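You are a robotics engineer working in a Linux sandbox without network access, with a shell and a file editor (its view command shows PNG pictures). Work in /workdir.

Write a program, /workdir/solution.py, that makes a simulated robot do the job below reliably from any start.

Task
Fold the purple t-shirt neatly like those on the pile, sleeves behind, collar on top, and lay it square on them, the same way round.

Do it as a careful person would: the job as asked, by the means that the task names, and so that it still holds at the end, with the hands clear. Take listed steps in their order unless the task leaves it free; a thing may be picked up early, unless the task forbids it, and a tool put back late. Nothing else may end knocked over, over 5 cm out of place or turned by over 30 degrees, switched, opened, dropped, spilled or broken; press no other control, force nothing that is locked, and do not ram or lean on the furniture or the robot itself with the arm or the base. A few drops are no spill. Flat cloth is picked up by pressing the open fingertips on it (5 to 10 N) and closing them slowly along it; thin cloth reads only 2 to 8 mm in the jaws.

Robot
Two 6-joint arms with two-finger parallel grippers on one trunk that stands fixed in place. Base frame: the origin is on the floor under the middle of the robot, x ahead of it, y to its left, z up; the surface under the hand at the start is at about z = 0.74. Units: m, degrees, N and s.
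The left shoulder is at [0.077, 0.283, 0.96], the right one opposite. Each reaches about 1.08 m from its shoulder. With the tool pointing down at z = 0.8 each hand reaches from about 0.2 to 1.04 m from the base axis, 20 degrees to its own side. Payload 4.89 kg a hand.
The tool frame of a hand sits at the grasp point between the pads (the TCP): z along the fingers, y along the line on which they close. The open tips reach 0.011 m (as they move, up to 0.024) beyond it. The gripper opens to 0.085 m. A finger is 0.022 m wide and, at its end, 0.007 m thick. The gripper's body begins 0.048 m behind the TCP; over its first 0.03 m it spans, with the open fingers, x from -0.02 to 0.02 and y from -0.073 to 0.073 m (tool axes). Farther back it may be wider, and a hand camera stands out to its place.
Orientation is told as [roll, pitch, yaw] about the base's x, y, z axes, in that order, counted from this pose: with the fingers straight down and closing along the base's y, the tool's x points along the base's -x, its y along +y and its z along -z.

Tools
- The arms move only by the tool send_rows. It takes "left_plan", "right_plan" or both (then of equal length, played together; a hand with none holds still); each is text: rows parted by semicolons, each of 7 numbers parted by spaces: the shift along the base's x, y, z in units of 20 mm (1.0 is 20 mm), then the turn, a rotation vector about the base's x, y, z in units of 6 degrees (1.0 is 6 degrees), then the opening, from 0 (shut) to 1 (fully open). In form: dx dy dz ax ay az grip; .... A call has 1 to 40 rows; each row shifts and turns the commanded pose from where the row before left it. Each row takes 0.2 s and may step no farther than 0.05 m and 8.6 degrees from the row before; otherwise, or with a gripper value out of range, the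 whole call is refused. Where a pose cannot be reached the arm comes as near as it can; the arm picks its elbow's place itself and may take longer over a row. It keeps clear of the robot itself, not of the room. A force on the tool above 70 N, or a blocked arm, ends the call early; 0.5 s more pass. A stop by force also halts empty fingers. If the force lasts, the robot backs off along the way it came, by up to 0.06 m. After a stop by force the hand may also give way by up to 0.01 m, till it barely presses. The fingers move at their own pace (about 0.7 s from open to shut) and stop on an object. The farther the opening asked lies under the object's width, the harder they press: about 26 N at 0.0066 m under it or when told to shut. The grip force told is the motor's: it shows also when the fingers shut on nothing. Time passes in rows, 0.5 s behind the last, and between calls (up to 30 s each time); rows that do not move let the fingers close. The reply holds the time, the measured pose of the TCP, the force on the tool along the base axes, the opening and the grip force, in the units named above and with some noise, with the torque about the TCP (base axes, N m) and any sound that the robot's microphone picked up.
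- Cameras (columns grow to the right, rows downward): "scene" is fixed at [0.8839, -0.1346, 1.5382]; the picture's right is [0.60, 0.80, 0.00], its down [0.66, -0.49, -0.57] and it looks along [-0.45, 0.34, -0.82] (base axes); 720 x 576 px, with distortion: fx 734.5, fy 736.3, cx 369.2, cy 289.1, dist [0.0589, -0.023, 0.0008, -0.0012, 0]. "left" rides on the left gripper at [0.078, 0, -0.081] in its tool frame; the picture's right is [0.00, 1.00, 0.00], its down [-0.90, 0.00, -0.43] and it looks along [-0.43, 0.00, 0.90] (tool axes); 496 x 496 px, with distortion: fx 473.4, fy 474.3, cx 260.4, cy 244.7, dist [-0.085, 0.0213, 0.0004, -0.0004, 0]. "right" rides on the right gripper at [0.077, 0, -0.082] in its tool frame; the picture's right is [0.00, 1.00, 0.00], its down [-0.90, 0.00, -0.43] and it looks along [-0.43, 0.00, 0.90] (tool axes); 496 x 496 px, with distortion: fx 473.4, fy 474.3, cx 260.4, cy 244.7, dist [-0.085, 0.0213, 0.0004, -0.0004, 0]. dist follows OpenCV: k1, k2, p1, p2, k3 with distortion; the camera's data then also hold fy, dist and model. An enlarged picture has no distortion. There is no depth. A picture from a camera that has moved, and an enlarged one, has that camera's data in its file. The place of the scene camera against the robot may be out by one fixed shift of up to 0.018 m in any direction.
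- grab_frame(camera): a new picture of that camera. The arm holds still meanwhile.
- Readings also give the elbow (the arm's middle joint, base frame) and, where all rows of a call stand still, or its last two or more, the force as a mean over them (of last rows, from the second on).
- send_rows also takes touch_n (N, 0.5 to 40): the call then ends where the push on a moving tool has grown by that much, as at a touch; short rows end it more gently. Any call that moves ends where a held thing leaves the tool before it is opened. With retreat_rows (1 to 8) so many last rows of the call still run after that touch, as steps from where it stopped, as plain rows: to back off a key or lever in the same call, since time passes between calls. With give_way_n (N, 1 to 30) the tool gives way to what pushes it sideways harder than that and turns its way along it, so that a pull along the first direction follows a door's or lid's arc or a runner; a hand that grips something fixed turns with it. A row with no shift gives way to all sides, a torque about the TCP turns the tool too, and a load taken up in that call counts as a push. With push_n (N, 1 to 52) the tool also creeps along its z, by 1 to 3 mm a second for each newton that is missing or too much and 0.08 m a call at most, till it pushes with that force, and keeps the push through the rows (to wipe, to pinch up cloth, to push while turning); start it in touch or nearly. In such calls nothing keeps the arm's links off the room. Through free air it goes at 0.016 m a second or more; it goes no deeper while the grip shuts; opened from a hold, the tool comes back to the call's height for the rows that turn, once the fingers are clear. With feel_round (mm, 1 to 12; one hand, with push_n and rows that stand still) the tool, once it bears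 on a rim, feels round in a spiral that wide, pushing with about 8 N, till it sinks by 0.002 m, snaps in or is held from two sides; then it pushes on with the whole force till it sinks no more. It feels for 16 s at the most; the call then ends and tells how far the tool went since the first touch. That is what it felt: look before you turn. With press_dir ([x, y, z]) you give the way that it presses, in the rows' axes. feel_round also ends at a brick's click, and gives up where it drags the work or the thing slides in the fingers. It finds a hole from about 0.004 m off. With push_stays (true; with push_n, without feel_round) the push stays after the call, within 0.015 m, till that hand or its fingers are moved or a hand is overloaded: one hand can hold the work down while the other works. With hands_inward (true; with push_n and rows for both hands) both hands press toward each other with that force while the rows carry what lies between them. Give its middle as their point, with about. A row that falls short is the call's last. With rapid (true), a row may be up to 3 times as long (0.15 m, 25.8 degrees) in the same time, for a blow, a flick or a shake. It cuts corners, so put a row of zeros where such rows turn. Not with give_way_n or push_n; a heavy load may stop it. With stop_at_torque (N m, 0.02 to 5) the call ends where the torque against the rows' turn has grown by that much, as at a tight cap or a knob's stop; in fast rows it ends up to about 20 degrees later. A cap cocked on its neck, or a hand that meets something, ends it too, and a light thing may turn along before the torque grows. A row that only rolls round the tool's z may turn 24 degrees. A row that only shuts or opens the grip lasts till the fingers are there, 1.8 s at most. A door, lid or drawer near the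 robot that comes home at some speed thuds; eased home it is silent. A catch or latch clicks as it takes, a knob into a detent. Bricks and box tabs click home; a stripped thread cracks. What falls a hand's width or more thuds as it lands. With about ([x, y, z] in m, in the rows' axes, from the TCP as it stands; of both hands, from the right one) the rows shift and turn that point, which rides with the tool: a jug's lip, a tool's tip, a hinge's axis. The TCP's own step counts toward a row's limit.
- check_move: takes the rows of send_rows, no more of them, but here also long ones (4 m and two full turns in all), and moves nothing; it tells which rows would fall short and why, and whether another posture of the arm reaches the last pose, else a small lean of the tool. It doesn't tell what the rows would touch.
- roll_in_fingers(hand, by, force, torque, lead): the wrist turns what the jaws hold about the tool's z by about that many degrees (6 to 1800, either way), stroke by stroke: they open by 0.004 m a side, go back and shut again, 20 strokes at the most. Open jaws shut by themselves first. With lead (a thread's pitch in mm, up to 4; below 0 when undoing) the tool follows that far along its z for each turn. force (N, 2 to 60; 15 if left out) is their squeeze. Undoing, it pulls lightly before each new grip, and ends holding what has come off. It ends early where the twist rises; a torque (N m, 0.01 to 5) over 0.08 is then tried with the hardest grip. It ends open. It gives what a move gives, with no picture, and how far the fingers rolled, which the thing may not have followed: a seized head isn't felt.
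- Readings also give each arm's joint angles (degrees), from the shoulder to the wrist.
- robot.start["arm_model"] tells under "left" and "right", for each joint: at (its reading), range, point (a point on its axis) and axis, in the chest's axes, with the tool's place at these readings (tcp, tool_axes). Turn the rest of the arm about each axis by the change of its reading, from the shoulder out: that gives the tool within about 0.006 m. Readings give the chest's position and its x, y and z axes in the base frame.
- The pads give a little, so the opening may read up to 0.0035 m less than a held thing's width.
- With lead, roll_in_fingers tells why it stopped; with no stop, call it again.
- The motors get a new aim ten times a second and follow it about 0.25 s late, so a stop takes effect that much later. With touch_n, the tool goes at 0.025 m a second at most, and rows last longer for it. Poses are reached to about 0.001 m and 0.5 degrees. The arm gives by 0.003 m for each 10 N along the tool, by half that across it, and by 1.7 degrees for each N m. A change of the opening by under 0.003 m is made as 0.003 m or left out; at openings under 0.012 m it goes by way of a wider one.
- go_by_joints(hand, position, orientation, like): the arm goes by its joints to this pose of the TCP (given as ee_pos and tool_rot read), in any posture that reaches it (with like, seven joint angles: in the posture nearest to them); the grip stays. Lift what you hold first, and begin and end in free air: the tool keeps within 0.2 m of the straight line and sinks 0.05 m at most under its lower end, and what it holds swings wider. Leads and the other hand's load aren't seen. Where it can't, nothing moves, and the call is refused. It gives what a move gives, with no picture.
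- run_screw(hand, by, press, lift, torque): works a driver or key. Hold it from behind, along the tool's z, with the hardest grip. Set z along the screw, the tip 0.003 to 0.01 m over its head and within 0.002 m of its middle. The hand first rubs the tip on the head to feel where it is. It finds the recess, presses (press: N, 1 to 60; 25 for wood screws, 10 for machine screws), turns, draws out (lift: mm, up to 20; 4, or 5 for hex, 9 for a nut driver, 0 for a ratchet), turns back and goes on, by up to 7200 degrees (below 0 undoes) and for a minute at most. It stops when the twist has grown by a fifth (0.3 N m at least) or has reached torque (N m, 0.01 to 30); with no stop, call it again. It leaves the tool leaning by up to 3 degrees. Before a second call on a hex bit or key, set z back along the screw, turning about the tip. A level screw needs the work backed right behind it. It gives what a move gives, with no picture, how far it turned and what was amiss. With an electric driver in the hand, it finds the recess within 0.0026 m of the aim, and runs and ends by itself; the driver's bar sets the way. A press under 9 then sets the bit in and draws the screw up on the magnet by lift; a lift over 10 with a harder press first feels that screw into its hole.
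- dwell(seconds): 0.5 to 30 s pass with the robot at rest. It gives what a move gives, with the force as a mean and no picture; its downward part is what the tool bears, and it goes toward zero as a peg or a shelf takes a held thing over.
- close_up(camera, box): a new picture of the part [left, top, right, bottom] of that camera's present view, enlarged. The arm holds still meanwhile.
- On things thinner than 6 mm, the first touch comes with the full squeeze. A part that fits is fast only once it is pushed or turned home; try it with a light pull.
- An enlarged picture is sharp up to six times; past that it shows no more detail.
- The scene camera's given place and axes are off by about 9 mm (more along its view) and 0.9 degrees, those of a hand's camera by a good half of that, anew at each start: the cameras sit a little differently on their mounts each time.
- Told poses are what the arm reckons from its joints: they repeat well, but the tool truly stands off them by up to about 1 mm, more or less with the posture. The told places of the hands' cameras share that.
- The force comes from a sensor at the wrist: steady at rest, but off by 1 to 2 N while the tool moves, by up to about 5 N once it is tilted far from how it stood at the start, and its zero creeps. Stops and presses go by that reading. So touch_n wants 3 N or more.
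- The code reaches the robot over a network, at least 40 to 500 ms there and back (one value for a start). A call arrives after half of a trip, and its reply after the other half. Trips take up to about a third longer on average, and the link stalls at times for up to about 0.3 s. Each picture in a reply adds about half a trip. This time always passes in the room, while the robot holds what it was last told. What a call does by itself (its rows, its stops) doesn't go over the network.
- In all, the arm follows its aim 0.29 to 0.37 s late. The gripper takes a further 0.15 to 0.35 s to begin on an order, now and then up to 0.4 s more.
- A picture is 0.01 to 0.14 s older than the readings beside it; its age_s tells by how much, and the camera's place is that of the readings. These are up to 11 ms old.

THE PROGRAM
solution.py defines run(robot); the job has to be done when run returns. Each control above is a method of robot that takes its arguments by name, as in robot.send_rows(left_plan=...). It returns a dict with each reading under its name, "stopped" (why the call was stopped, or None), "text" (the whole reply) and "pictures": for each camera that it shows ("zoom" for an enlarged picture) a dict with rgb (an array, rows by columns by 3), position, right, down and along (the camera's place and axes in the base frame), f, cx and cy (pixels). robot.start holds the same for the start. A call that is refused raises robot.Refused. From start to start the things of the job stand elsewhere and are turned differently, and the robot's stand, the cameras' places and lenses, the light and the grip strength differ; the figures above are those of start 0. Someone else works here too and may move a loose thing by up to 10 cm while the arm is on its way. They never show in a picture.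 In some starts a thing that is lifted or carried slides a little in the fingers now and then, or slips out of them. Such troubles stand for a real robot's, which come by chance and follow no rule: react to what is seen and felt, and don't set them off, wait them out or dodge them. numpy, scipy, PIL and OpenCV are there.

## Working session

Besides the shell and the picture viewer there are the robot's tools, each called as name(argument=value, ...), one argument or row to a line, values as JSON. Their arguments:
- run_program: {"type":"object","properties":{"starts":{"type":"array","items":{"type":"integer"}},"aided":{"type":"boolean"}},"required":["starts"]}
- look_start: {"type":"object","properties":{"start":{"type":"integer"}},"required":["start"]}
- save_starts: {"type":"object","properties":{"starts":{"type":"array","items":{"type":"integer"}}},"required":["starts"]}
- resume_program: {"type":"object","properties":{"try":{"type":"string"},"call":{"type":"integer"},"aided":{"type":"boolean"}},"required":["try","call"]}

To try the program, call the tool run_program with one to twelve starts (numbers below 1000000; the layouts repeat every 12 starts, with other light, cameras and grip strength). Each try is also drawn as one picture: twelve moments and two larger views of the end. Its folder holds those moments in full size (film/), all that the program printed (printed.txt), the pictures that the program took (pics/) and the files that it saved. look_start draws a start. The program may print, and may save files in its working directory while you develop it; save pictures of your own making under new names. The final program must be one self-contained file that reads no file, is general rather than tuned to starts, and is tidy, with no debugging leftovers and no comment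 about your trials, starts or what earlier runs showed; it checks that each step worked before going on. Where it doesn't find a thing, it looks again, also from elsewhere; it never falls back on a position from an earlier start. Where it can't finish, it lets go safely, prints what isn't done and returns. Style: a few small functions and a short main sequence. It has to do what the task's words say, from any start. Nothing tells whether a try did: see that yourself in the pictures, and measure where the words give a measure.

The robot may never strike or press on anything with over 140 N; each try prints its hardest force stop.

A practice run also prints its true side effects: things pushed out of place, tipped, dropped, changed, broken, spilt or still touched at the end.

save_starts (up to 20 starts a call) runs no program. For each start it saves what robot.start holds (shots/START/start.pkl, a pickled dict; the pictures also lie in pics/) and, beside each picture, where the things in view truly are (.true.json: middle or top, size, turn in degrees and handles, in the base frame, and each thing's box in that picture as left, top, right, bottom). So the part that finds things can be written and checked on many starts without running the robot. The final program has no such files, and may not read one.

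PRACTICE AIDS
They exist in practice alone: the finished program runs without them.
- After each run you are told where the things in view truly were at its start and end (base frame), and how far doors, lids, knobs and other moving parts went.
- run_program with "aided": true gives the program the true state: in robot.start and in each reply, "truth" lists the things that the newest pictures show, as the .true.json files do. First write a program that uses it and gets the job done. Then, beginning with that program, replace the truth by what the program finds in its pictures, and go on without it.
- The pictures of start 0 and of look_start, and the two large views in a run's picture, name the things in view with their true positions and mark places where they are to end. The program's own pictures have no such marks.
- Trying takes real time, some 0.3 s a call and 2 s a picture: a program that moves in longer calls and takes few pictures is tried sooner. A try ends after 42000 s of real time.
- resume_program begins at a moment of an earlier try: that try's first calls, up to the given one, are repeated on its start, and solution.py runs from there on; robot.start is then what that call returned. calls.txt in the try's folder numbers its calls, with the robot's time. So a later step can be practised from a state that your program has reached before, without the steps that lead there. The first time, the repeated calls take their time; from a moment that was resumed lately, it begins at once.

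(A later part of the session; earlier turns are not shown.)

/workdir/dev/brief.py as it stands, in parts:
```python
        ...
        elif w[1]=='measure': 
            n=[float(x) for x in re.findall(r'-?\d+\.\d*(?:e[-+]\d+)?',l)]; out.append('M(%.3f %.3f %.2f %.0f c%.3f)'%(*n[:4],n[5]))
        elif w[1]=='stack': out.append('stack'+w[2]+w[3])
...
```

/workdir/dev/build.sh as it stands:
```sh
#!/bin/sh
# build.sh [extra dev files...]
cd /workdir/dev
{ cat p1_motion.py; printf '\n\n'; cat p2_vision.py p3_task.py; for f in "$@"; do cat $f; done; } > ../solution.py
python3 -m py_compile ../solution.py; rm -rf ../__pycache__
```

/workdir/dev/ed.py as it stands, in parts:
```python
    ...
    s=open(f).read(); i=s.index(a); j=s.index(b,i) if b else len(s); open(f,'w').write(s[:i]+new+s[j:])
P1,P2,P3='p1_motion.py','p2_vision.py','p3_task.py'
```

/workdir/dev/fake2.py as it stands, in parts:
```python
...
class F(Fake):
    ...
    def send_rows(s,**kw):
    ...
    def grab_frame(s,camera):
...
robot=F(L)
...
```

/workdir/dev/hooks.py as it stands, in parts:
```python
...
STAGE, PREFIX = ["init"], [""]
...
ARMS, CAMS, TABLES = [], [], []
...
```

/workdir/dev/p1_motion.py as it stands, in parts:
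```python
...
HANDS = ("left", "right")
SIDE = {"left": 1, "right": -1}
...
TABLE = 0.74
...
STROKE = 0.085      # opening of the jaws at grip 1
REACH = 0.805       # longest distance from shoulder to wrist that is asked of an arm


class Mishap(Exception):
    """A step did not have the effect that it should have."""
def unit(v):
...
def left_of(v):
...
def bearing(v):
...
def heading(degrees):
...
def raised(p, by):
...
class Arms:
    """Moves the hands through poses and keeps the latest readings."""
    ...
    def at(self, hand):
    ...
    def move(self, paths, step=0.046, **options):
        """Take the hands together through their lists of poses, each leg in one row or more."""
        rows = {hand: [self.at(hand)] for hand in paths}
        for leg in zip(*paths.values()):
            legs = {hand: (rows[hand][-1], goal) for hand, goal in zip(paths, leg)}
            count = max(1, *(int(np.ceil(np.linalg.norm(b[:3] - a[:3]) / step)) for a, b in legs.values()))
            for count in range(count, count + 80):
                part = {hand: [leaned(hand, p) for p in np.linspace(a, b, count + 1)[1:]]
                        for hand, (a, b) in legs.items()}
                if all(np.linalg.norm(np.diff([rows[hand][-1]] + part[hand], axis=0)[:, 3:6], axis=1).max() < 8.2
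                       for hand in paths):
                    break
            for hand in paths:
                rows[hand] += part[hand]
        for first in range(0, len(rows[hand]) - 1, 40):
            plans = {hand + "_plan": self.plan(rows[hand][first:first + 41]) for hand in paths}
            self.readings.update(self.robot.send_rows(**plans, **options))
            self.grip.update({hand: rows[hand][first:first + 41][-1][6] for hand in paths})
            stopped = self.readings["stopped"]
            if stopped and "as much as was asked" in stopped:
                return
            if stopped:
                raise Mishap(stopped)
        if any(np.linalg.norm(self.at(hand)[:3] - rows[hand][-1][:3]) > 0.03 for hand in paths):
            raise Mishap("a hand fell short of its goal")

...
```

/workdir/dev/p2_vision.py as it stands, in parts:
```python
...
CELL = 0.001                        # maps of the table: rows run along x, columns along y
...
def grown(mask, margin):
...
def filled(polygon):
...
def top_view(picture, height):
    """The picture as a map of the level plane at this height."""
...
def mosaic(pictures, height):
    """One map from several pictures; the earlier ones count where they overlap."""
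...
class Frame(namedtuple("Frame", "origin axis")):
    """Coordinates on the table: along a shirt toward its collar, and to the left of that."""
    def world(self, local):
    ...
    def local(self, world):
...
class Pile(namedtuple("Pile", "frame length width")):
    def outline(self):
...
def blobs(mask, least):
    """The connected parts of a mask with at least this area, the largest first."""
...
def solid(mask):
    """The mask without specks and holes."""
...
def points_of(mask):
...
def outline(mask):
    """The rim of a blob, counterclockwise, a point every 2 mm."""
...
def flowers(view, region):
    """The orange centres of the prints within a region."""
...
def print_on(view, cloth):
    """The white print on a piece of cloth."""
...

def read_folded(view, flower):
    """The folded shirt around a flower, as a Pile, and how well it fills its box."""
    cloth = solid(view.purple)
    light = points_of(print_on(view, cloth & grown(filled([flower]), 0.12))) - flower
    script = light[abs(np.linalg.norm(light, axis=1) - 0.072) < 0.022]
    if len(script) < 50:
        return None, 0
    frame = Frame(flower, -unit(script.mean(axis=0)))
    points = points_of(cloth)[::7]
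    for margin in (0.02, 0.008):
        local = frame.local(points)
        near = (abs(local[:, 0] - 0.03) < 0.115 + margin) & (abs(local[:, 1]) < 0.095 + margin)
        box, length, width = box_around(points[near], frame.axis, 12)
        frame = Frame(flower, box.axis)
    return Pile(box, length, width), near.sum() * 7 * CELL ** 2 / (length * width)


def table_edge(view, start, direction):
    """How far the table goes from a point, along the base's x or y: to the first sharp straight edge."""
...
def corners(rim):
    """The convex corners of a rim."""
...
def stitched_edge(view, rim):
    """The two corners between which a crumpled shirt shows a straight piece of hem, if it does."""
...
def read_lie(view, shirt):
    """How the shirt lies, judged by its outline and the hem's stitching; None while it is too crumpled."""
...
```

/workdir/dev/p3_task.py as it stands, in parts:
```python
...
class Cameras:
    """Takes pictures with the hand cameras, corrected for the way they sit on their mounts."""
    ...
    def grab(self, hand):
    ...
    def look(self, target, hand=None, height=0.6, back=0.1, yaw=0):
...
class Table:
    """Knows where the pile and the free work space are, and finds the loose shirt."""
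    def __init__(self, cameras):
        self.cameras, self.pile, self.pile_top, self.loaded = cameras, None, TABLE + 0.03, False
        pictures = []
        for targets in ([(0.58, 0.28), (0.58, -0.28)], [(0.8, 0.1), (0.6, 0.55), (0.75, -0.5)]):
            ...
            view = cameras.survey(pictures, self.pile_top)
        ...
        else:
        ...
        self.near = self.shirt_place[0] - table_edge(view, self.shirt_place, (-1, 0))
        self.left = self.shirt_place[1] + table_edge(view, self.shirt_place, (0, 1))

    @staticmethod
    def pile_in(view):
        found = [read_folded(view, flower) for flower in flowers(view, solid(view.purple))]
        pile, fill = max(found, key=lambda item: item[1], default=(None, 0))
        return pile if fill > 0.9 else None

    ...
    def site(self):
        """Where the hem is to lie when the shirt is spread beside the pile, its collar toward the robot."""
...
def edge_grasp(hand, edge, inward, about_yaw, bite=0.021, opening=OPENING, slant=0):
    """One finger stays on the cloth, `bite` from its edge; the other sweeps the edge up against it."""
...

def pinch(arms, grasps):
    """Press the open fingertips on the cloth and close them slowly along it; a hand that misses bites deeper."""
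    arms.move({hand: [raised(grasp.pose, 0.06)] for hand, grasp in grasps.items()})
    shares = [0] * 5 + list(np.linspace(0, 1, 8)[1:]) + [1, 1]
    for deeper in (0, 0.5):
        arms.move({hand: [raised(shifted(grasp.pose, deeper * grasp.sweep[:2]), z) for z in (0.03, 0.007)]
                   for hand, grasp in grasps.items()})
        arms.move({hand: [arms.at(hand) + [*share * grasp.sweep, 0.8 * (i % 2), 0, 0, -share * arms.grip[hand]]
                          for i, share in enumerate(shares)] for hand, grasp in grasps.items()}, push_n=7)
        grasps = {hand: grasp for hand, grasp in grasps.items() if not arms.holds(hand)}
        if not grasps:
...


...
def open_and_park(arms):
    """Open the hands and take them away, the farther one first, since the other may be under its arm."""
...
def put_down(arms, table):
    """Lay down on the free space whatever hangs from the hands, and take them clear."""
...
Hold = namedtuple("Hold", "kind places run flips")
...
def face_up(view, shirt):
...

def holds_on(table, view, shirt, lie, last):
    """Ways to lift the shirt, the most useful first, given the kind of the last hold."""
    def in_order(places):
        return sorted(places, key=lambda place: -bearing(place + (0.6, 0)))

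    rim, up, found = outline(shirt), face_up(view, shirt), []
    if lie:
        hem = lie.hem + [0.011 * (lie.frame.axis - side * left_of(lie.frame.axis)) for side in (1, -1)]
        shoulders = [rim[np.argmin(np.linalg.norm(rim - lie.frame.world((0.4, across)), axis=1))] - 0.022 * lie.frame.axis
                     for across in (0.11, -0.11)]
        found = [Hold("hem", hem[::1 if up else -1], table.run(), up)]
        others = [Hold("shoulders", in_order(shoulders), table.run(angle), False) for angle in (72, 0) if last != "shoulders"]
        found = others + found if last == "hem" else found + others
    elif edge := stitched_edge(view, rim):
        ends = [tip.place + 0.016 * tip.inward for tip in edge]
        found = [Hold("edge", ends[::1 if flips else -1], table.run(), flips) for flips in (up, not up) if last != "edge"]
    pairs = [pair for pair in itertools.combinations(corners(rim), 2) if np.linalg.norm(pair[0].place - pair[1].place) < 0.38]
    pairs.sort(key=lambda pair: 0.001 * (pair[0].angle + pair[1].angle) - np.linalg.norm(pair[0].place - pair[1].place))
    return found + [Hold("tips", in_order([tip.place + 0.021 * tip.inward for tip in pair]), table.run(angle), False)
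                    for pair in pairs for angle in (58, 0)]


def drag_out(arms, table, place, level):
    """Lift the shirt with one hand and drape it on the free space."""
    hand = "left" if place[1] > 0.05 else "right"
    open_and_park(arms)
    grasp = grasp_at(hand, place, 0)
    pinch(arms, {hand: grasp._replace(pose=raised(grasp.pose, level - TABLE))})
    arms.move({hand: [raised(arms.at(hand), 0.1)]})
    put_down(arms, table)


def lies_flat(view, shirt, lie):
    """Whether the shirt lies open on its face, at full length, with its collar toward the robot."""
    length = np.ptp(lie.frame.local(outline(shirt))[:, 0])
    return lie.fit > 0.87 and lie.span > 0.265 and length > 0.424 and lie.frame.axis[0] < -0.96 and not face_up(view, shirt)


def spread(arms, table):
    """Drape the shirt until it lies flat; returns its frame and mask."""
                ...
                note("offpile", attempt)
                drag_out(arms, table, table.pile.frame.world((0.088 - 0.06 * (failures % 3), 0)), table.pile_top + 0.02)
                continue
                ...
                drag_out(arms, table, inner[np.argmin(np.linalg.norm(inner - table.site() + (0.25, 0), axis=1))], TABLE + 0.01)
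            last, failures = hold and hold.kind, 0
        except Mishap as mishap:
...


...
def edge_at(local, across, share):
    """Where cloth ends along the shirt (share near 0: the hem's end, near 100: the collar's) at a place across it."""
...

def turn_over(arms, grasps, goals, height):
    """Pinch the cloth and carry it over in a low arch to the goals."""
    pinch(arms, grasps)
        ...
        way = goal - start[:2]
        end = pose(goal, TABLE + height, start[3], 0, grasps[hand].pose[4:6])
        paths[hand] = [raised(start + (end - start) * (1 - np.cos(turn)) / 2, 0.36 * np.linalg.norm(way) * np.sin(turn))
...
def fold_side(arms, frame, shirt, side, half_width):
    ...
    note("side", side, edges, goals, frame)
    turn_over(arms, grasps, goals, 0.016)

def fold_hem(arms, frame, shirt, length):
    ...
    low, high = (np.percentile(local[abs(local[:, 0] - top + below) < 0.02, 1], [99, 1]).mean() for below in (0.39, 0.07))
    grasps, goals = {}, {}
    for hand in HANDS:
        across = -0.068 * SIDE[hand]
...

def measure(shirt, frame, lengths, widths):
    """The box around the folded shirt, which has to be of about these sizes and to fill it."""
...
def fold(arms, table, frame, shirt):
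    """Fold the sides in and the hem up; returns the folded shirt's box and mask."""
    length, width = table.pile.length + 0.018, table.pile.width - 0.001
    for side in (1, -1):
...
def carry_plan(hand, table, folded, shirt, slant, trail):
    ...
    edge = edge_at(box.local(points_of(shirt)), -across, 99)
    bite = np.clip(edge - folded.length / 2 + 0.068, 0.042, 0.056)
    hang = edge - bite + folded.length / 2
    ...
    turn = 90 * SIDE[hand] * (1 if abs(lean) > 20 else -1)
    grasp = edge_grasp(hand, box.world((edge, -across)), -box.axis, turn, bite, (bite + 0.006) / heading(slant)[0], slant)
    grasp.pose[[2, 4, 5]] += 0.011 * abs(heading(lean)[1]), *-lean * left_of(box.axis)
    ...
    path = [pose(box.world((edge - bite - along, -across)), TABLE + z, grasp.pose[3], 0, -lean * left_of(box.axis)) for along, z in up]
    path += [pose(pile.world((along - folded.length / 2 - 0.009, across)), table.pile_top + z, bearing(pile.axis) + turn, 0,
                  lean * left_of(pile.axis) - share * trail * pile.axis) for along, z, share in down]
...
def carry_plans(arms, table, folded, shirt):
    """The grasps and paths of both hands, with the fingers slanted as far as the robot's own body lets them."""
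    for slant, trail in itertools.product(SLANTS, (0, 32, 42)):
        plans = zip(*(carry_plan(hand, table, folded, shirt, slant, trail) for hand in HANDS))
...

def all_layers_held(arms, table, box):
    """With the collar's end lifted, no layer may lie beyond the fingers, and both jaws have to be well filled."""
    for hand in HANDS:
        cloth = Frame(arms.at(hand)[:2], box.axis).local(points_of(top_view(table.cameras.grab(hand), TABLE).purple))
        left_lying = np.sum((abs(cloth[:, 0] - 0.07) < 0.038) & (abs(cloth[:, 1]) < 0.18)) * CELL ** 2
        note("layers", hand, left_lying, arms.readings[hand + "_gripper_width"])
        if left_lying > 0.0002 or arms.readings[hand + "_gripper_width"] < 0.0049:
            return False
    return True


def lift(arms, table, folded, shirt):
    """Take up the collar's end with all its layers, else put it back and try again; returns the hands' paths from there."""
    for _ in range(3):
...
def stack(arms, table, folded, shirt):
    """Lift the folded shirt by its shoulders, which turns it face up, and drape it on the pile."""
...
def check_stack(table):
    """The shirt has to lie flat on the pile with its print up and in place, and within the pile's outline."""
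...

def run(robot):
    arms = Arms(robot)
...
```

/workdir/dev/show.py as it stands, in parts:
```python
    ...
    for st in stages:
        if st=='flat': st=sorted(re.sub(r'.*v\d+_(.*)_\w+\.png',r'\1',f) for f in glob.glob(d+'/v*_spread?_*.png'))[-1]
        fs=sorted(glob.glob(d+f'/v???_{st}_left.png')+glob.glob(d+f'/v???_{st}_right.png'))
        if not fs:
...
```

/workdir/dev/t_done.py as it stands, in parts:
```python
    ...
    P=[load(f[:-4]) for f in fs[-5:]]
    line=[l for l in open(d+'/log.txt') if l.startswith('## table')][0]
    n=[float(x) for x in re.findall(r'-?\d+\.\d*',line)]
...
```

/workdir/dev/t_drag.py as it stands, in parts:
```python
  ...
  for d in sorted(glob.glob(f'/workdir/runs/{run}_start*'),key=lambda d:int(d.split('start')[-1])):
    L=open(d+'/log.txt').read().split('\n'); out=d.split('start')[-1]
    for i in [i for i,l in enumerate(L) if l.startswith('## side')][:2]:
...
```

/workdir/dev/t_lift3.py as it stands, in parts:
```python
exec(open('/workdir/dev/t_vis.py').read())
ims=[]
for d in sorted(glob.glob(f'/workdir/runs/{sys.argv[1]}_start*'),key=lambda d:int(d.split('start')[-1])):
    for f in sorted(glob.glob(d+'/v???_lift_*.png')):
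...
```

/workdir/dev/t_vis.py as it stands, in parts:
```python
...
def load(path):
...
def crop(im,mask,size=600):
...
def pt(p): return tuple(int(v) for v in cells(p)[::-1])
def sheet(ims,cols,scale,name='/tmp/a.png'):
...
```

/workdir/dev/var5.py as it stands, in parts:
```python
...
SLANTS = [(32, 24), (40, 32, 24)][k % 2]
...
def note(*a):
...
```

View /tmp/a.png

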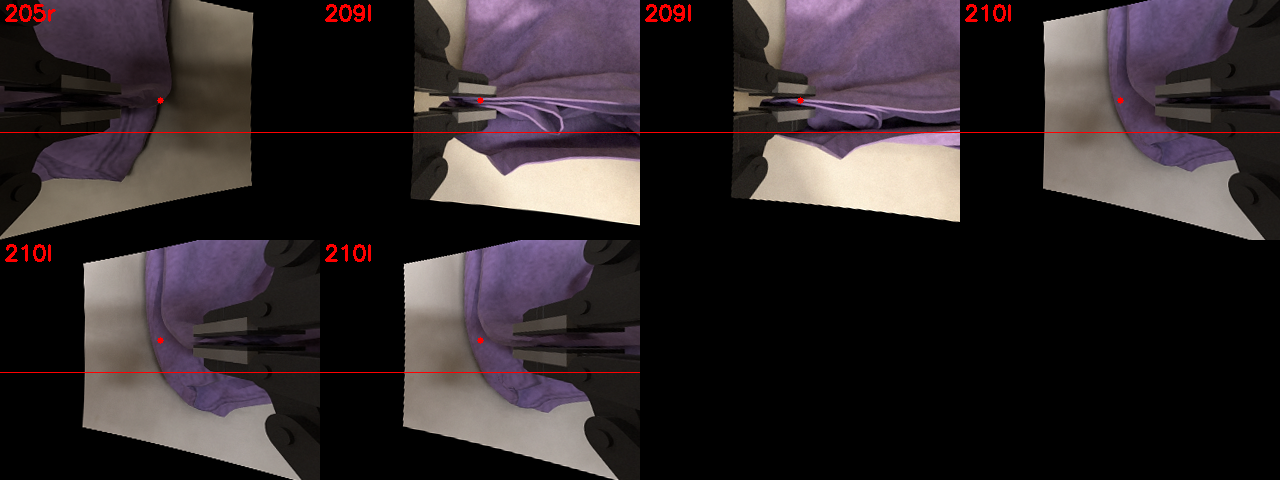

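```bash
cd /workdir/dev; cat ed.py; for i in 1_motion 2_vision 3_task; do cp p$i.py p${i}_v5.py; done; cat > e20.py <<'E'
from ed import *
import re
def rep(path, old, new):
    s = open(path).read(); assert s.count(old) == 1, (s.count(old), old); open(path, 'w').write(s.replace(old, new))
P1, P2, P3 = 'p1_motion.py', 'p2_vision.py', 'p3_task.py'
rep(P1, '''            self.readings.update(self.robot.send_rows(**plans, **options))
''', '''            try:
                self.readings.update(self.robot.send_rows(**plans, **options))
            except self.robot.Refused as refusal:
                raise Mishap(refusal) from refusal
''')
rep(P2, '''def read_folded(view, flower):
    """The folded shirt around a flower, as a Pile, and how well it fills its box."""
    cloth = solid(view.purple)
    light = points_of(print_on(view, cloth & grown(filled([flower]), 0.12))) - flower
    script = light[abs(np.linalg.norm(light, axis=1) - 0.072) < 0.022]
    if len(script) < 50:
        return None, 0
    frame = Frame(flower, -unit(script.mean(axis=0)))
    points = points_of(cloth)[::7]
''', '''def chests(view, cloth):
    """A frame at each flower on the cloth, pointing away from the writing under it."""
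    for flower in flowers(view, cloth):
        light = points_of(print_on(view, cloth & grown(filled([flower]), 0.12))) - flower
        script = light[abs(np.linalg.norm(light, axis=1) - 0.072) < 0.022]
        if len(script) >= 50:
            yield Frame(flower, -unit(script.mean(axis=0)))


def read_folded(cloth, frame):
    """The folded shirt around a chest's frame, as a Pile, and how well it fills its box."""
    points = points_of(cloth)[::7]
''')
rep(P2, "        frame = Frame(flower, box.axis)\n", "        frame = frame._replace(axis=box.axis)\n")
rep(P3, '''        found = [read_folded(view, flower) for flower in flowers(view, solid(view.purple))]
''', '''        cloth = solid(view.purple)
        found = [read_folded(cloth, chest) for chest in chests(view, cloth)]
''')
rep(P3, '''def pinch(arms, grasps):
    """Press the open fingertips on the cloth and close them slowly along it; a hand that misses bites deeper."""
    arms.move({hand: [raised(grasp.pose, 0.06)] for hand, grasp in grasps.items()})
    shares = [0] * 5 + list(np.linspace(0, 1, 8)[1:]) + [1, 1]
''', '''def closing(start, sweep, steps):
    """Poses that wait for the push and then shut the jaws; the hand follows late and sinks on, as the jaws lag."""
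    poses = []
    for row in range(2 - steps, steps + 5):
        shut, moved = np.clip(row / steps, 0, 1), max(0, (row - 1) / steps)
        poses.append(start + [*min(moved, 1) * sweep[:2], moved * sweep[2], 0.8 * (row % 2), 0, 0, -shut * start[6]])
    return poses


def pinch(arms, grasps, push=7):
    """Press the open fingertips on the cloth and close them slowly along it; a hand that misses bites deeper."""
    arms.move({hand: [raised(grasp.pose, 0.06)] for hand, grasp in grasps.items()})
    steps = 7 + round(max(-grasp.sweep[2] for grasp in grasps.values()) / 0.0022)
''')
rep(P3, '''        arms.move({hand: [arms.at(hand) + [*share * grasp.sweep, 0.8 * (i % 2), 0, 0, -share * arms.grip[hand]]
                          for i, share in enumerate(shares)] for hand, grasp in grasps.items()}, push_n=7)
''', '''        arms.move({hand: closing(arms.at(hand), grasp.sweep, steps) for hand, grasp in grasps.items()}, push_n=push)
''')
s = open(P3).read()
a, b = s.index("def holds_on("), s.index("def drag_out(")
s = s[:a] + '''def in_order(places):
    """Two places in the order of the hands that are to take them."""
    return sorted(places, key=lambda place: -bearing(place + (0.6, 0)))


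def shoulder_holds(table, rim, chest, tolerance):
    """Holds on the shoulders, if the rim runs near enough to where the chest's frame puts them."""
    distances = np.linalg.norm(rim - chest.world([[(0.11, 0.11)], [(0.11, -0.11)]]), axis=2)
    places = in_order(rim[distances.argmin(axis=1)] - 0.022 * chest.axis)
    return [Hold("shoulders", places, table.run(angle), False) for angle in (72, 0) if distances.min(axis=1).max() < tolerance]


def tip_holds(table, rim, last):
    """Holds on two sharp corners far apart, other than the two that were let go last."""
    pairs = [pair for pair in itertools.combinations(corners(rim), 2) if np.linalg.norm(pair[0].place - pair[1].place) < 0.38
             and not (last and all(last.run.local(tip.place)[0] > 0.4 for tip in pair))]
    pairs.sort(key=lambda pair: 0.001 * (pair[0].angle + pair[1].angle) - np.linalg.norm(pair[0].place - pair[1].place))
    return [Hold("tips", in_order([tip.place + 0.021 * tip.inward for tip in pair]), table.run(angle), False)
            for pair in pairs for angle in (58, 0)]


def holds_on(table, view, shirt, lie, last):
    """Ways to lift the shirt, the most useful first, and of another kind than the last hold where that can be."""
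    rim, up = outline(shirt), face_up(view, shirt)
    found = [hold for chest in chests(view, shirt) for hold in shoulder_holds(table, rim, chest, 0.03)]
    if lie:
        hem = lie.hem + [0.011 * (lie.frame.axis - side * left_of(lie.frame.axis)) for side in (1, -1)]
        chest = Frame(lie.frame.world((0.29, 0)), lie.frame.axis)
        found = [Hold("hem", hem[::1 if up else -1], table.run(), up)] + found + shoulder_holds(table, rim, chest, 0.1)
    elif edge := stitched_edge(view, rim):
        ends = [tip.place + 0.016 * tip.inward for tip in edge]
        found += [Hold("edge", ends[::1 if flips else -1], table.run(), flips) for flips in (up, not up)]
    return [hold for hold in found if not last or hold.kind != last.kind] + tip_holds(table, rim, last)


''' + s[b:]
open(P3, 'w').write(s)
rep(P3, "last, failures = hold and hold.kind, 0", "last, failures = hold, 0")
rep(P3, "(0.088 - 0.06 * (failures % 3), 0)", "(0.07 - 0.05 * (failures % 3), 0)")
rep(P3, '''def turn_over(arms, grasps, goals, height):
    """Pinch the cloth and carry it over in a low arch to the goals."""''', '''def turn_over(arms, grasps, goals, heights):
    """Pinch the cloth and carry it over in a low arch to the goals, ending at these heights above the table."""''')
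rep(P3, "TABLE + height, start[3]", "TABLE + heights[hand], start[3]")
rep(P3, "turn_over(arms, grasps, goals, 0.016)", 'turn_over(arms, grasps, goals, {"left": 0.016, "right": 0.016 if side > 0 else 0.034})')
s = open(P3).read()
a, b = s.index("    grasps, goals = {}, {}\n"), s.index("def measure(")
s = s[:a] + '''    across = {hand: -0.068 * SIDE[hand] for hand in HANDS}
    hem = {hand: edge_at(local, low + across[hand], 0.7) for hand in HANDS}
    grasps = {hand: edge_grasp(hand, frame.world((hem[hand], low + across[hand])), frame.axis, -90 * SIDE[hand]) for hand in HANDS}
    along = 2 * (top - length) - (hem["left"] + hem["right"]) / 2 - 0.035
    goals = {hand: frame.world((along, high + across[hand])) for hand in HANDS}
    note("hem", top, low, high, hem, goals, frame)
    turn_over(arms, grasps, goals, dict.fromkeys(HANDS, 0.022))


''' + s[b:]
open(P3, 'w').write(s)
rep(P3, "table.pile.width - 0.001", "table.pile.width + 0.001")
rep(P3, "bite = np.clip(edge - folded.length / 2 + 0.068, 0.042, 0.056)", "bite = np.clip(edge - folded.length / 2 + 0.066, 0.042, 0.052)")
rep(P3, "(bite + 0.006) / heading(slant)[0]", "(bite + 0.012) / heading(slant)[0]")
rep(P3, "pile.world((along - folded.length / 2 - 0.009, across))", "pile.world((along - folded.length / 2 - 0.004, across - 0.004))")
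rep(P3, "itertools.product(SLANTS, (0, 32, 42))", "itertools.product((26, 20), (0, 32, 42))")
s = open(P3).read()
a, b = s.index("def all_layers_held("), s.index("def lift(")
s = s[:a] + '''def all_layers_held(arms, table, box):
    """With the collar's end lifted, both jaws have to be filled, and no camera on the outside may see a layer left lying."""
    for hand in HANDS:
        cloth = Frame(arms.at(hand)[:2], box.axis).local(points_of(top_view(table.cameras.grab(hand), TABLE).purple))
        left_lying = np.sum((abs(cloth[:, 0] - 0.07) < 0.038) & (abs(cloth[:, 1]) < 0.18)) * CELL ** 2
        outside = SIDE[hand] * arms.at(hand)[3] < 0
        note("layers", hand, round(left_lying * 1e6), arms.readings[hand + "_gripper_width"] * 1000)
        if outside and left_lying > 0.0002 or arms.readings[hand + "_gripper_width"] < 0.003:
            return False
    return True


''' + s[b:]
a = s.index("def run(robot):")
s = s[:a] + '''def fold_onto_pile(arms, table):
    """Do the job, and begin it anew from wherever the shirt lies if a step fails."""
    for tries_left in reversed(range(TRIES)):
        try:
            frame, shirt = spread(arms, table)
            folded, shirt = fold(arms, table, frame, shirt)
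            stack(arms, table, folded, shirt)
            return check_stack(table)
        except Mishap as mishap:
            note("mishap", mishap)
            put_down(arms, table)
            if not tries_left:
                raise


def run(robot):
    arms = Arms(robot)
    try:
        fold_onto_pile(arms, Table(Cameras(arms)))
    except Mishap as mishap:
        print(f"Not done: the shirt does not lie neatly folded on the pile ({mishap}).")
    with suppress(Mishap):
        open_and_park(arms)
'''
s = s.replace("        pinch(arms, grasps)\n        arms.move({hand: path[:1]", "        pinch(arms, grasps, push=10)\n        arms.move({hand: path[:1]")
open(P3, 'w').write(s)
rep(P1, '''is asked of an arm
''', '''is asked of an arm
TRIES = 4           # of the whole job
ROUNDS = 12         # of lifting and draping the shirt in one try
''')
rep(P3, '''table_edge(view, self.shirt_place, (0, 1))
''', '''table_edge(view, self.shirt_place, (0, 1))
        note("table", self.pile, self.pile_top, self.near, self.left, self.site())
''')
E
python3 e20.py && grep -n "push=10" p3_task.py; cat t_vis.py | head -30; cat fake2.py | head -70
```

```text
def sub(f,a,b,n=1):
    s=open(f).read(); assert s.count(a)>=1,(f,a); open(f,'w').write(s.replace(a,b,n))
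def between(f,a,b,new):
    s=open(f).read(); i=s.index(a); j=s.index(b,i) if b else len(s); open(f,'w').write(s[:i]+new+s[j:])
P1,P2,P3='p1_motion.py','p2_vision.py','p3_task.py'
521:        pinch(arms, grasps, push=10)
import glob, json, sys, time
exec(open('p1_motion.py').read()+open('p2_vision.py').read())
def load(path):
    d=json.load(open(path+'.json')); d={k:(np.array(v,float) if isinstance(v,list) and k!='truth' else v) for k,v in d.items()}
    d['rgb']=cv2.imread(path+'.png')[:,:,::-1].copy()
    if 'hand_pose' in d: d['free']=finger_mask(d,d['hand_pose'],d['width']); return corrected(d,d['error'])
    A=axes(d); zt=0.9025*A[2]-0.43*A[1]; yt=A[0]; xt=np.cross(yt,zt)
    tcp=d['position']-0.078*xt+0.081*zt
    class R: start={'left_ee_pos':tcp,'left_tool_rot':Rotation.from_matrix(np.column_stack([-xt,yt,-zt])).as_euler('xyz',degrees=True)}
    d['free']=finger_mask(d,Arms(R).at('left'),0.085)
    return d
def crop(im,mask,size=600):
    c=np.argwhere(mask); c=((c.min(0)+c.max(0))//2)
    im=np.pad(im,((size,size),(size,size),(0,0))); return im[c[0]+size//2:c[0]+size*3//2,c[1]+size//2:c[1]+size*3//2]
def pt(p): return tuple(int(v) for v in cells(p)[::-1])
def sheet(ims,cols,scale,name='/tmp/a.png'):
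    ims=[cv2.resize(m,None,fx=scale,fy=scale,interpolation=cv2.INTER_AREA) for m in ims]
    while len(ims)%cols: ims.append(ims[0]*0)
    cv2.imwrite(name,np.vstack([np.hstack(ims[i:i+cols]) for i in range(0,len(ims),cols)])[:,:,::-1])
"""python3 fake2.py LAYOUT : runs solution.py against a flat-textured fake world"""
import sys, os, pickle, glob, json, numpy as np, cv2
os.chdir('/workdir/dev')
exec(open('t_vis.py').read())
from fake import Fake
L=int(sys.argv[1]); s_=144 if L==0 else L
d=f'/workdir/runs/005_start{s_}/'; E=pickle.load(open(d+'E.pkl','rb'))
g=lambda n,h: corrected(load(glob.glob(d+f'v*{n}.png')[0][:-4]),E[h])
vp=top_view(g('pile0','right'),0.772); pile,_=read_folded(vp,flowers(vp,solid(vp.purple))[0]); pm=solid(vp.purple)&grown(filled(pile.outline()),0.01)
vh=top_view(g('calleft0','left'),0.755); hm=blobs(solid(vh.purple&~grown(pm,0.012)),0.01)[0]
m=mosaic([g('survL','left'),g('survR','right')],TABLE); hc=points_of(hm).mean(0)
near=hc[0]-table_edge(m,hc,(-1,0)); left=hc[1]+table_edge(m,hc,(0,1))
if L==8: near=0.23
bg=np.full((*MAP_SHAPE,3),50,np.uint8); bg[filled([(near,left),(near+0.7,left),(near+0.7,left-1.22),(near,left-1.22)])]=(190,185,165)
def shot(f):
    v=top_view(load(f),0.745); return v.rgb,blobs(solid(v.purple),0.01)[0]
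F1=shot('/workdir/runs/004_start12/v010_flat1'); F2=shot('/workdir/runs/004_start12/v019_flat2')
def place(F,rot,src,dst):
    M=cv2.getRotationMatrix2D(tuple(float(v) for v in cells(src)[::-1]),0,1); c,s_=np.cos(np.radians(rot)),np.sin(np.radians(rot))
    R=np.array([[c,s_],[-s_,c]]); a=cells(src)[::-1]; b=cells(dst)[::-1]; M=np.column_stack([R,b-R@a])
    return cv2.warpAffine(F[0],M,MAP_SHAPE[::-1]),cv2.warpAffine(np.uint8(F[1]),M,MAP_SHAPE[::-1])>0
def state(n):
    if n==0: return vh.rgb,hm
    site=ns['TABLES'][0].site()
    if n==1: return place(G1,58,S177,site-(0.435,0.19))
    if n<6: return place(G[n-2],180,(0.403,0.21),site)
    return G1[0],G1[1]&False
def shot2(f):
    v=top_view(load(glob.glob('/workdir/runs/008_start177/v*_'+f+'_left.png')[0][:-4]),0.745); return v.rgb,max(blobs(solid(v.purple),0.01),key=lambda b:points_of(b)[:,1].mean())
S177=(0.395,0.221); G1=shot2('spread0'); G=[shot2(f) for f in('spread1','side-1','side1','hem')]
STATES=[0]*7
class F(Fake):
    stage=0; held=False
    def send_rows(s,**kw):
        r=Fake.send_rows(s,**kw)
        for h in HANDS[1:]:
            if h+'_plan' in kw:
                gr=float(kw[h+'_plan'].split()[-1])
                if gr==0: s.held=True
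                elif s.held: s.held=False; s.stage=min(s.stage+(not ns['STAGE'][0].startswith('slee')),len(STATES)-1)
        return r
    def check_move(s,**kw):
        for p in kw.values():
            R=np.array([[float(x) for x in r.split()] for r in p.split(';')]); assert len(R)<=40
            tot=np.linalg.norm(R[:,:3],axis=1).sum()*0.02; turn=np.linalg.norm(R[:,3:6],axis=1).sum()*6
            if tot>3 or turn>500: print('check totals',tot,turn)
        return {'text':'every row is in reach'}
    def grab_frame(s,camera):
        pic=dict(s.start['pictures'][camera])
        if camera=='scene': return dict(s.st,pictures={camera:pic})
        R=Rotation.from_euler('xyz',s.st[camera+'_tool_rot'],degrees=True)
        pic.update(position=np.array(s.st[camera+'_ee_pos'])+R.apply((-0.078,0,0.081)),right=R.apply((0,1.,0)),down=R.apply((0.9025,0,0.4307)),along=R.apply((0.4307,0,-0.9025)))
        uv=np.float32(np.stack(np.meshgrid(np.arange(496),np.arange(496)),-1)).reshape(-1,1,2)
        ray=np.column_stack([cv2.undistortPoints(uv,*lens(pic))[:,0],np.ones(496*496)])@axes(pic)
        def samp(im,z,shift=(0,0)):
            P=pic['position'][:2]+ray[:,:2]*((z-pic['position'][2])/ray[:,2:])-shift; c=np.float32((P-ORIGIN)/CELL).reshape(496,496,2)
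            return cv2.remap(im,c[...,1],c[...,0],cv2.INTER_LINEAR)
        rgb=samp(bg,TABLE); im,mask=state(s.stage)
        shift=(0,0)
        for im,mask,z,sh in ((im,mask,0.75,shift),(vp.rgb,pm,0.774,(0,0))):
            k=samp(np.uint8(mask)*255,z,sh)>128; rgb[k]=samp(im,z,sh)[k]
        return dict(s.st,pictures={camera:dict(pic,rgb=rgb)})
robot=F(L)
wd=f'/tmp/fake_start{L}'; os.system(f'rm -rf {wd}; mkdir {wd}'); os.chdir(wd)
ns={}; exec(open('/workdir/solution.py').read(),ns); ns['run'](robot)
os.system("grep -v '^\\[' log.txt | cut -c1-200 | head -24; grep t= log.txt | tail -1 | cut -c1-40")
```

```bash
cd /workdir/dev; cat > var6.py <<'E'


TRIES, ROUNDS = 1, 8
_note = note
def note(*a):
    _note(*a)
    if a[0] in ("over", "missed"):
        for cam in HANDS: ARMS[0].robot.grab_frame(camera=cam)
_job = fold_onto_pile
def fold_onto_pile(arms, table):
    with suppress(Mishap):
        _job(arms, table)
    if table.loaded:
        table.cameras.look(table.pile.frame.origin, "right", 0.27, 0.18, 70)
    PREFIX[0] = "re"
    spread(arms, table)
E
sed -i 's/pile,_=read_folded(vp,flowers(vp,solid(vp.purple))\[0\])/pile,_=read_folded(solid(vp.purple),next(chests(vp,solid(vp.purple))))/' fake2.py
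cat > t_hold.py <<'E'
"""t_hold.py RUN stage-glob : first holds offered"""
exec(open('/workdir/dev/t_vis.py').read()); exec(open('p3_task.py').read()); import re
class T:
    def run(s,a=0): return Frame(np.zeros(2),heading(a))
ims=[]
for d in sorted(glob.glob(f'/workdir/runs/{sys.argv[1]}_start*'),key=lambda d:int(d.split('start')[-1])):
    n=[float(x) for x in re.findall(r'-?\d+\.\d*',[l for l in open(d+'/log.txt') if l.startswith('## table')][0])]
    pm=grown(filled(Pile(Frame(np.array(n[:2]),unit(n[2:4])),n[4],n[5]).outline()),0.025)
    for st in sorted({re.sub(r'.*v\d+_(.*)_\w+\.png',r'\1',f) for f in glob.glob(d+f'/v???_{sys.argv[2]}_*.png')}):
        fs=sorted(glob.glob(d+f'/v???_{st}_left.png')+glob.glob(d+f'/v???_{st}_right.png'))
        v=mosaic([load(f[:-4]) for f in fs[:2]],0.745); B=blobs(solid(v.purple&~pm),0.012)
        if not B: continue
        sh=B[0]; lie=read_lie(v,sh); H=holds_on(T(),v,sh,lie,None)
        ch=[h for c in chests(v,sh) for h in shoulder_holds(T(),outline(sh),c,float(sys.argv[3]))]
        print(d[-3:],st,H[0].kind if H else None,'C'*bool(ch),end='; ')
        if ch:
            im=np.uint8(np.clip(np.float32(v.rgb)*(125/np.median(v.rgb[sh].mean(1))),0,255))
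            for p in ch[0].places: cv2.circle(im,pt(p),8,(255,0,0),-1)
            im=crop(im,sh,560)[::-1,::-1].copy(); cv2.putText(im,d[-3:]+st,(4,40),0,1.2,(255,0,0),3); ims.append(im)
if ims: sheet(ims,6,0.45)
E
./build.sh hooks.py var6.py; python3 t_hold.py 019 table 0.03; echo; python3 t_hold.py 019 'spread0' 0.03; echo; python3 t_hold.py 019 're*' 0.04 >/dev/null; python3 fake2.py 0 | tail -12
```

```text
204 table tips ; 205 table tips ; 206 table tips ; 207 table tips ; 208 table tips ; 209 table tips ; 210 table tips ; 211 table tips ; 212 table tips ; 213 table tips ; 214 table tips ; 215 table tips ; 
204 spread0 hem ; 205 spread0 hem ; 206 spread0 hem ; 207 spread0 hem ; 208 spread0 hem ; 209 spread0 hem ; 210 spread0 hem ; 211 spread0 hem ; 212 spread0 hem ; 213 spread0 hem ; 214 spread0 hem ; 215 spread0 hem ; 
## side 1 {'left': ([0.021, 0.143]), 'right': ([0.305, 0.182])} {'left': ([0.814, 0.037]), 'right': ([0.528, 0.054])} Frame(origin=([0.833, 0.084]), axis=([-0.999, -0.038]))
## side -1 {'left': ([0.020, 0.081]), 'right': ([0.368, 0.093])} {'left': ([0.810 , 0.190]), 'right': ([0.462, 0.176])} Frame(origin=([0.834 , 0.083]), axis=([-0.999, -0.038]))
## measure [ 0.42 0.191 0.992 -179.789] [0.202 0.005]
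## hem 0.215 -0.000 0.000 {'left': (-0.204), 'right': (-0.213)} {'left': ([0.486 , 0.139]), 'right': ([0.486, 0.003])} Frame(origin=([0.627, 0.072]), axis=([-0.999, -0.003]))
## measure [ 0.216 0.192 0.977 -179.289] [0.096 0.004]
## stack (26, 0) {'left': Grasp(pose=([ 0.456, 0.148, 0.754, -89.289, 25.998, 0.322 , 0.769]), sweep=([ 0.025 , 0.000, -0.014])), 'right': Grasp(pose=([ 4.551e-01, -4.989e-03, 7.556e-01, 9.071e+01, 2.
## lift
## layers left 4918 4.0
## back
## mishap the shirt is out of sight
[119 send2 t=189.1 real=9] l: [0.42, 0.4
Not done: the shirt does not lie neatly folded on the pile (the shirt is out of sight).
```

View /tmp/a.png

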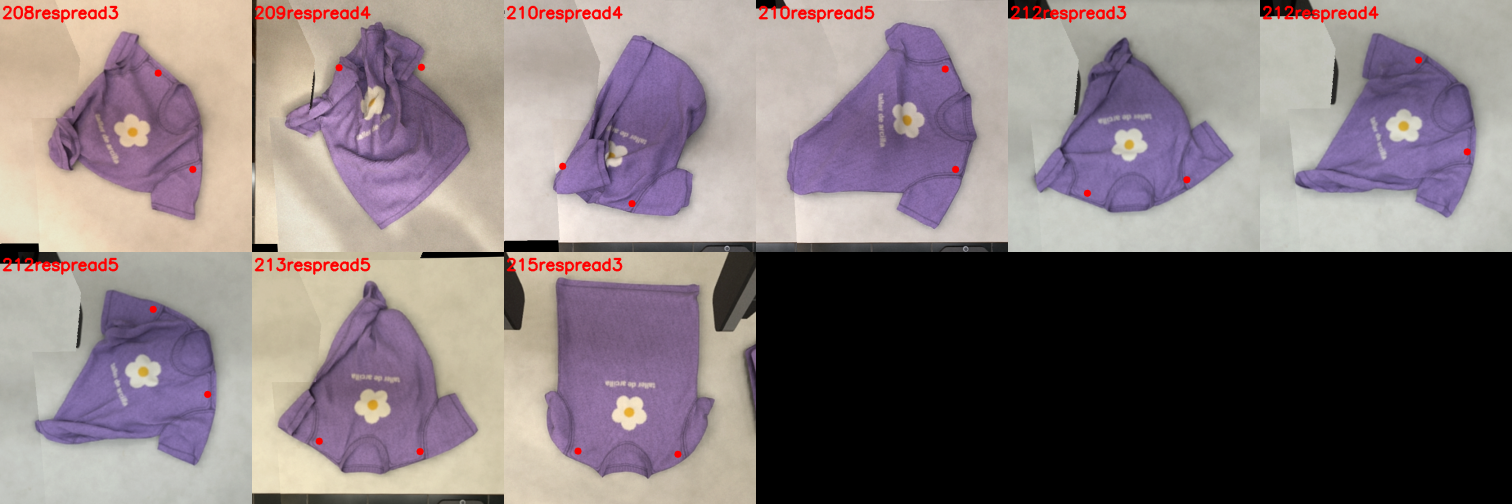

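```bash
cd /workdir/dev; for l in 5 8; do python3 fake2.py $l | grep -i "traceback\|error\|stack\|mishap" | cut -c1-90; done
```

```text
## stack (26, 0) {'left': Grasp(pose=([ 4.451e-01, 6.547e-02, 7.608e-01, 9.026e+01, 2.616e
## mishap the shirt is out of sight
## stack (26, 0) {'left': Grasp(pose=([ 0.428, 0.104, 0.754 , -88.762, 25.993 , 0.561, 0.7
## mishap the shirt is out of sight
```

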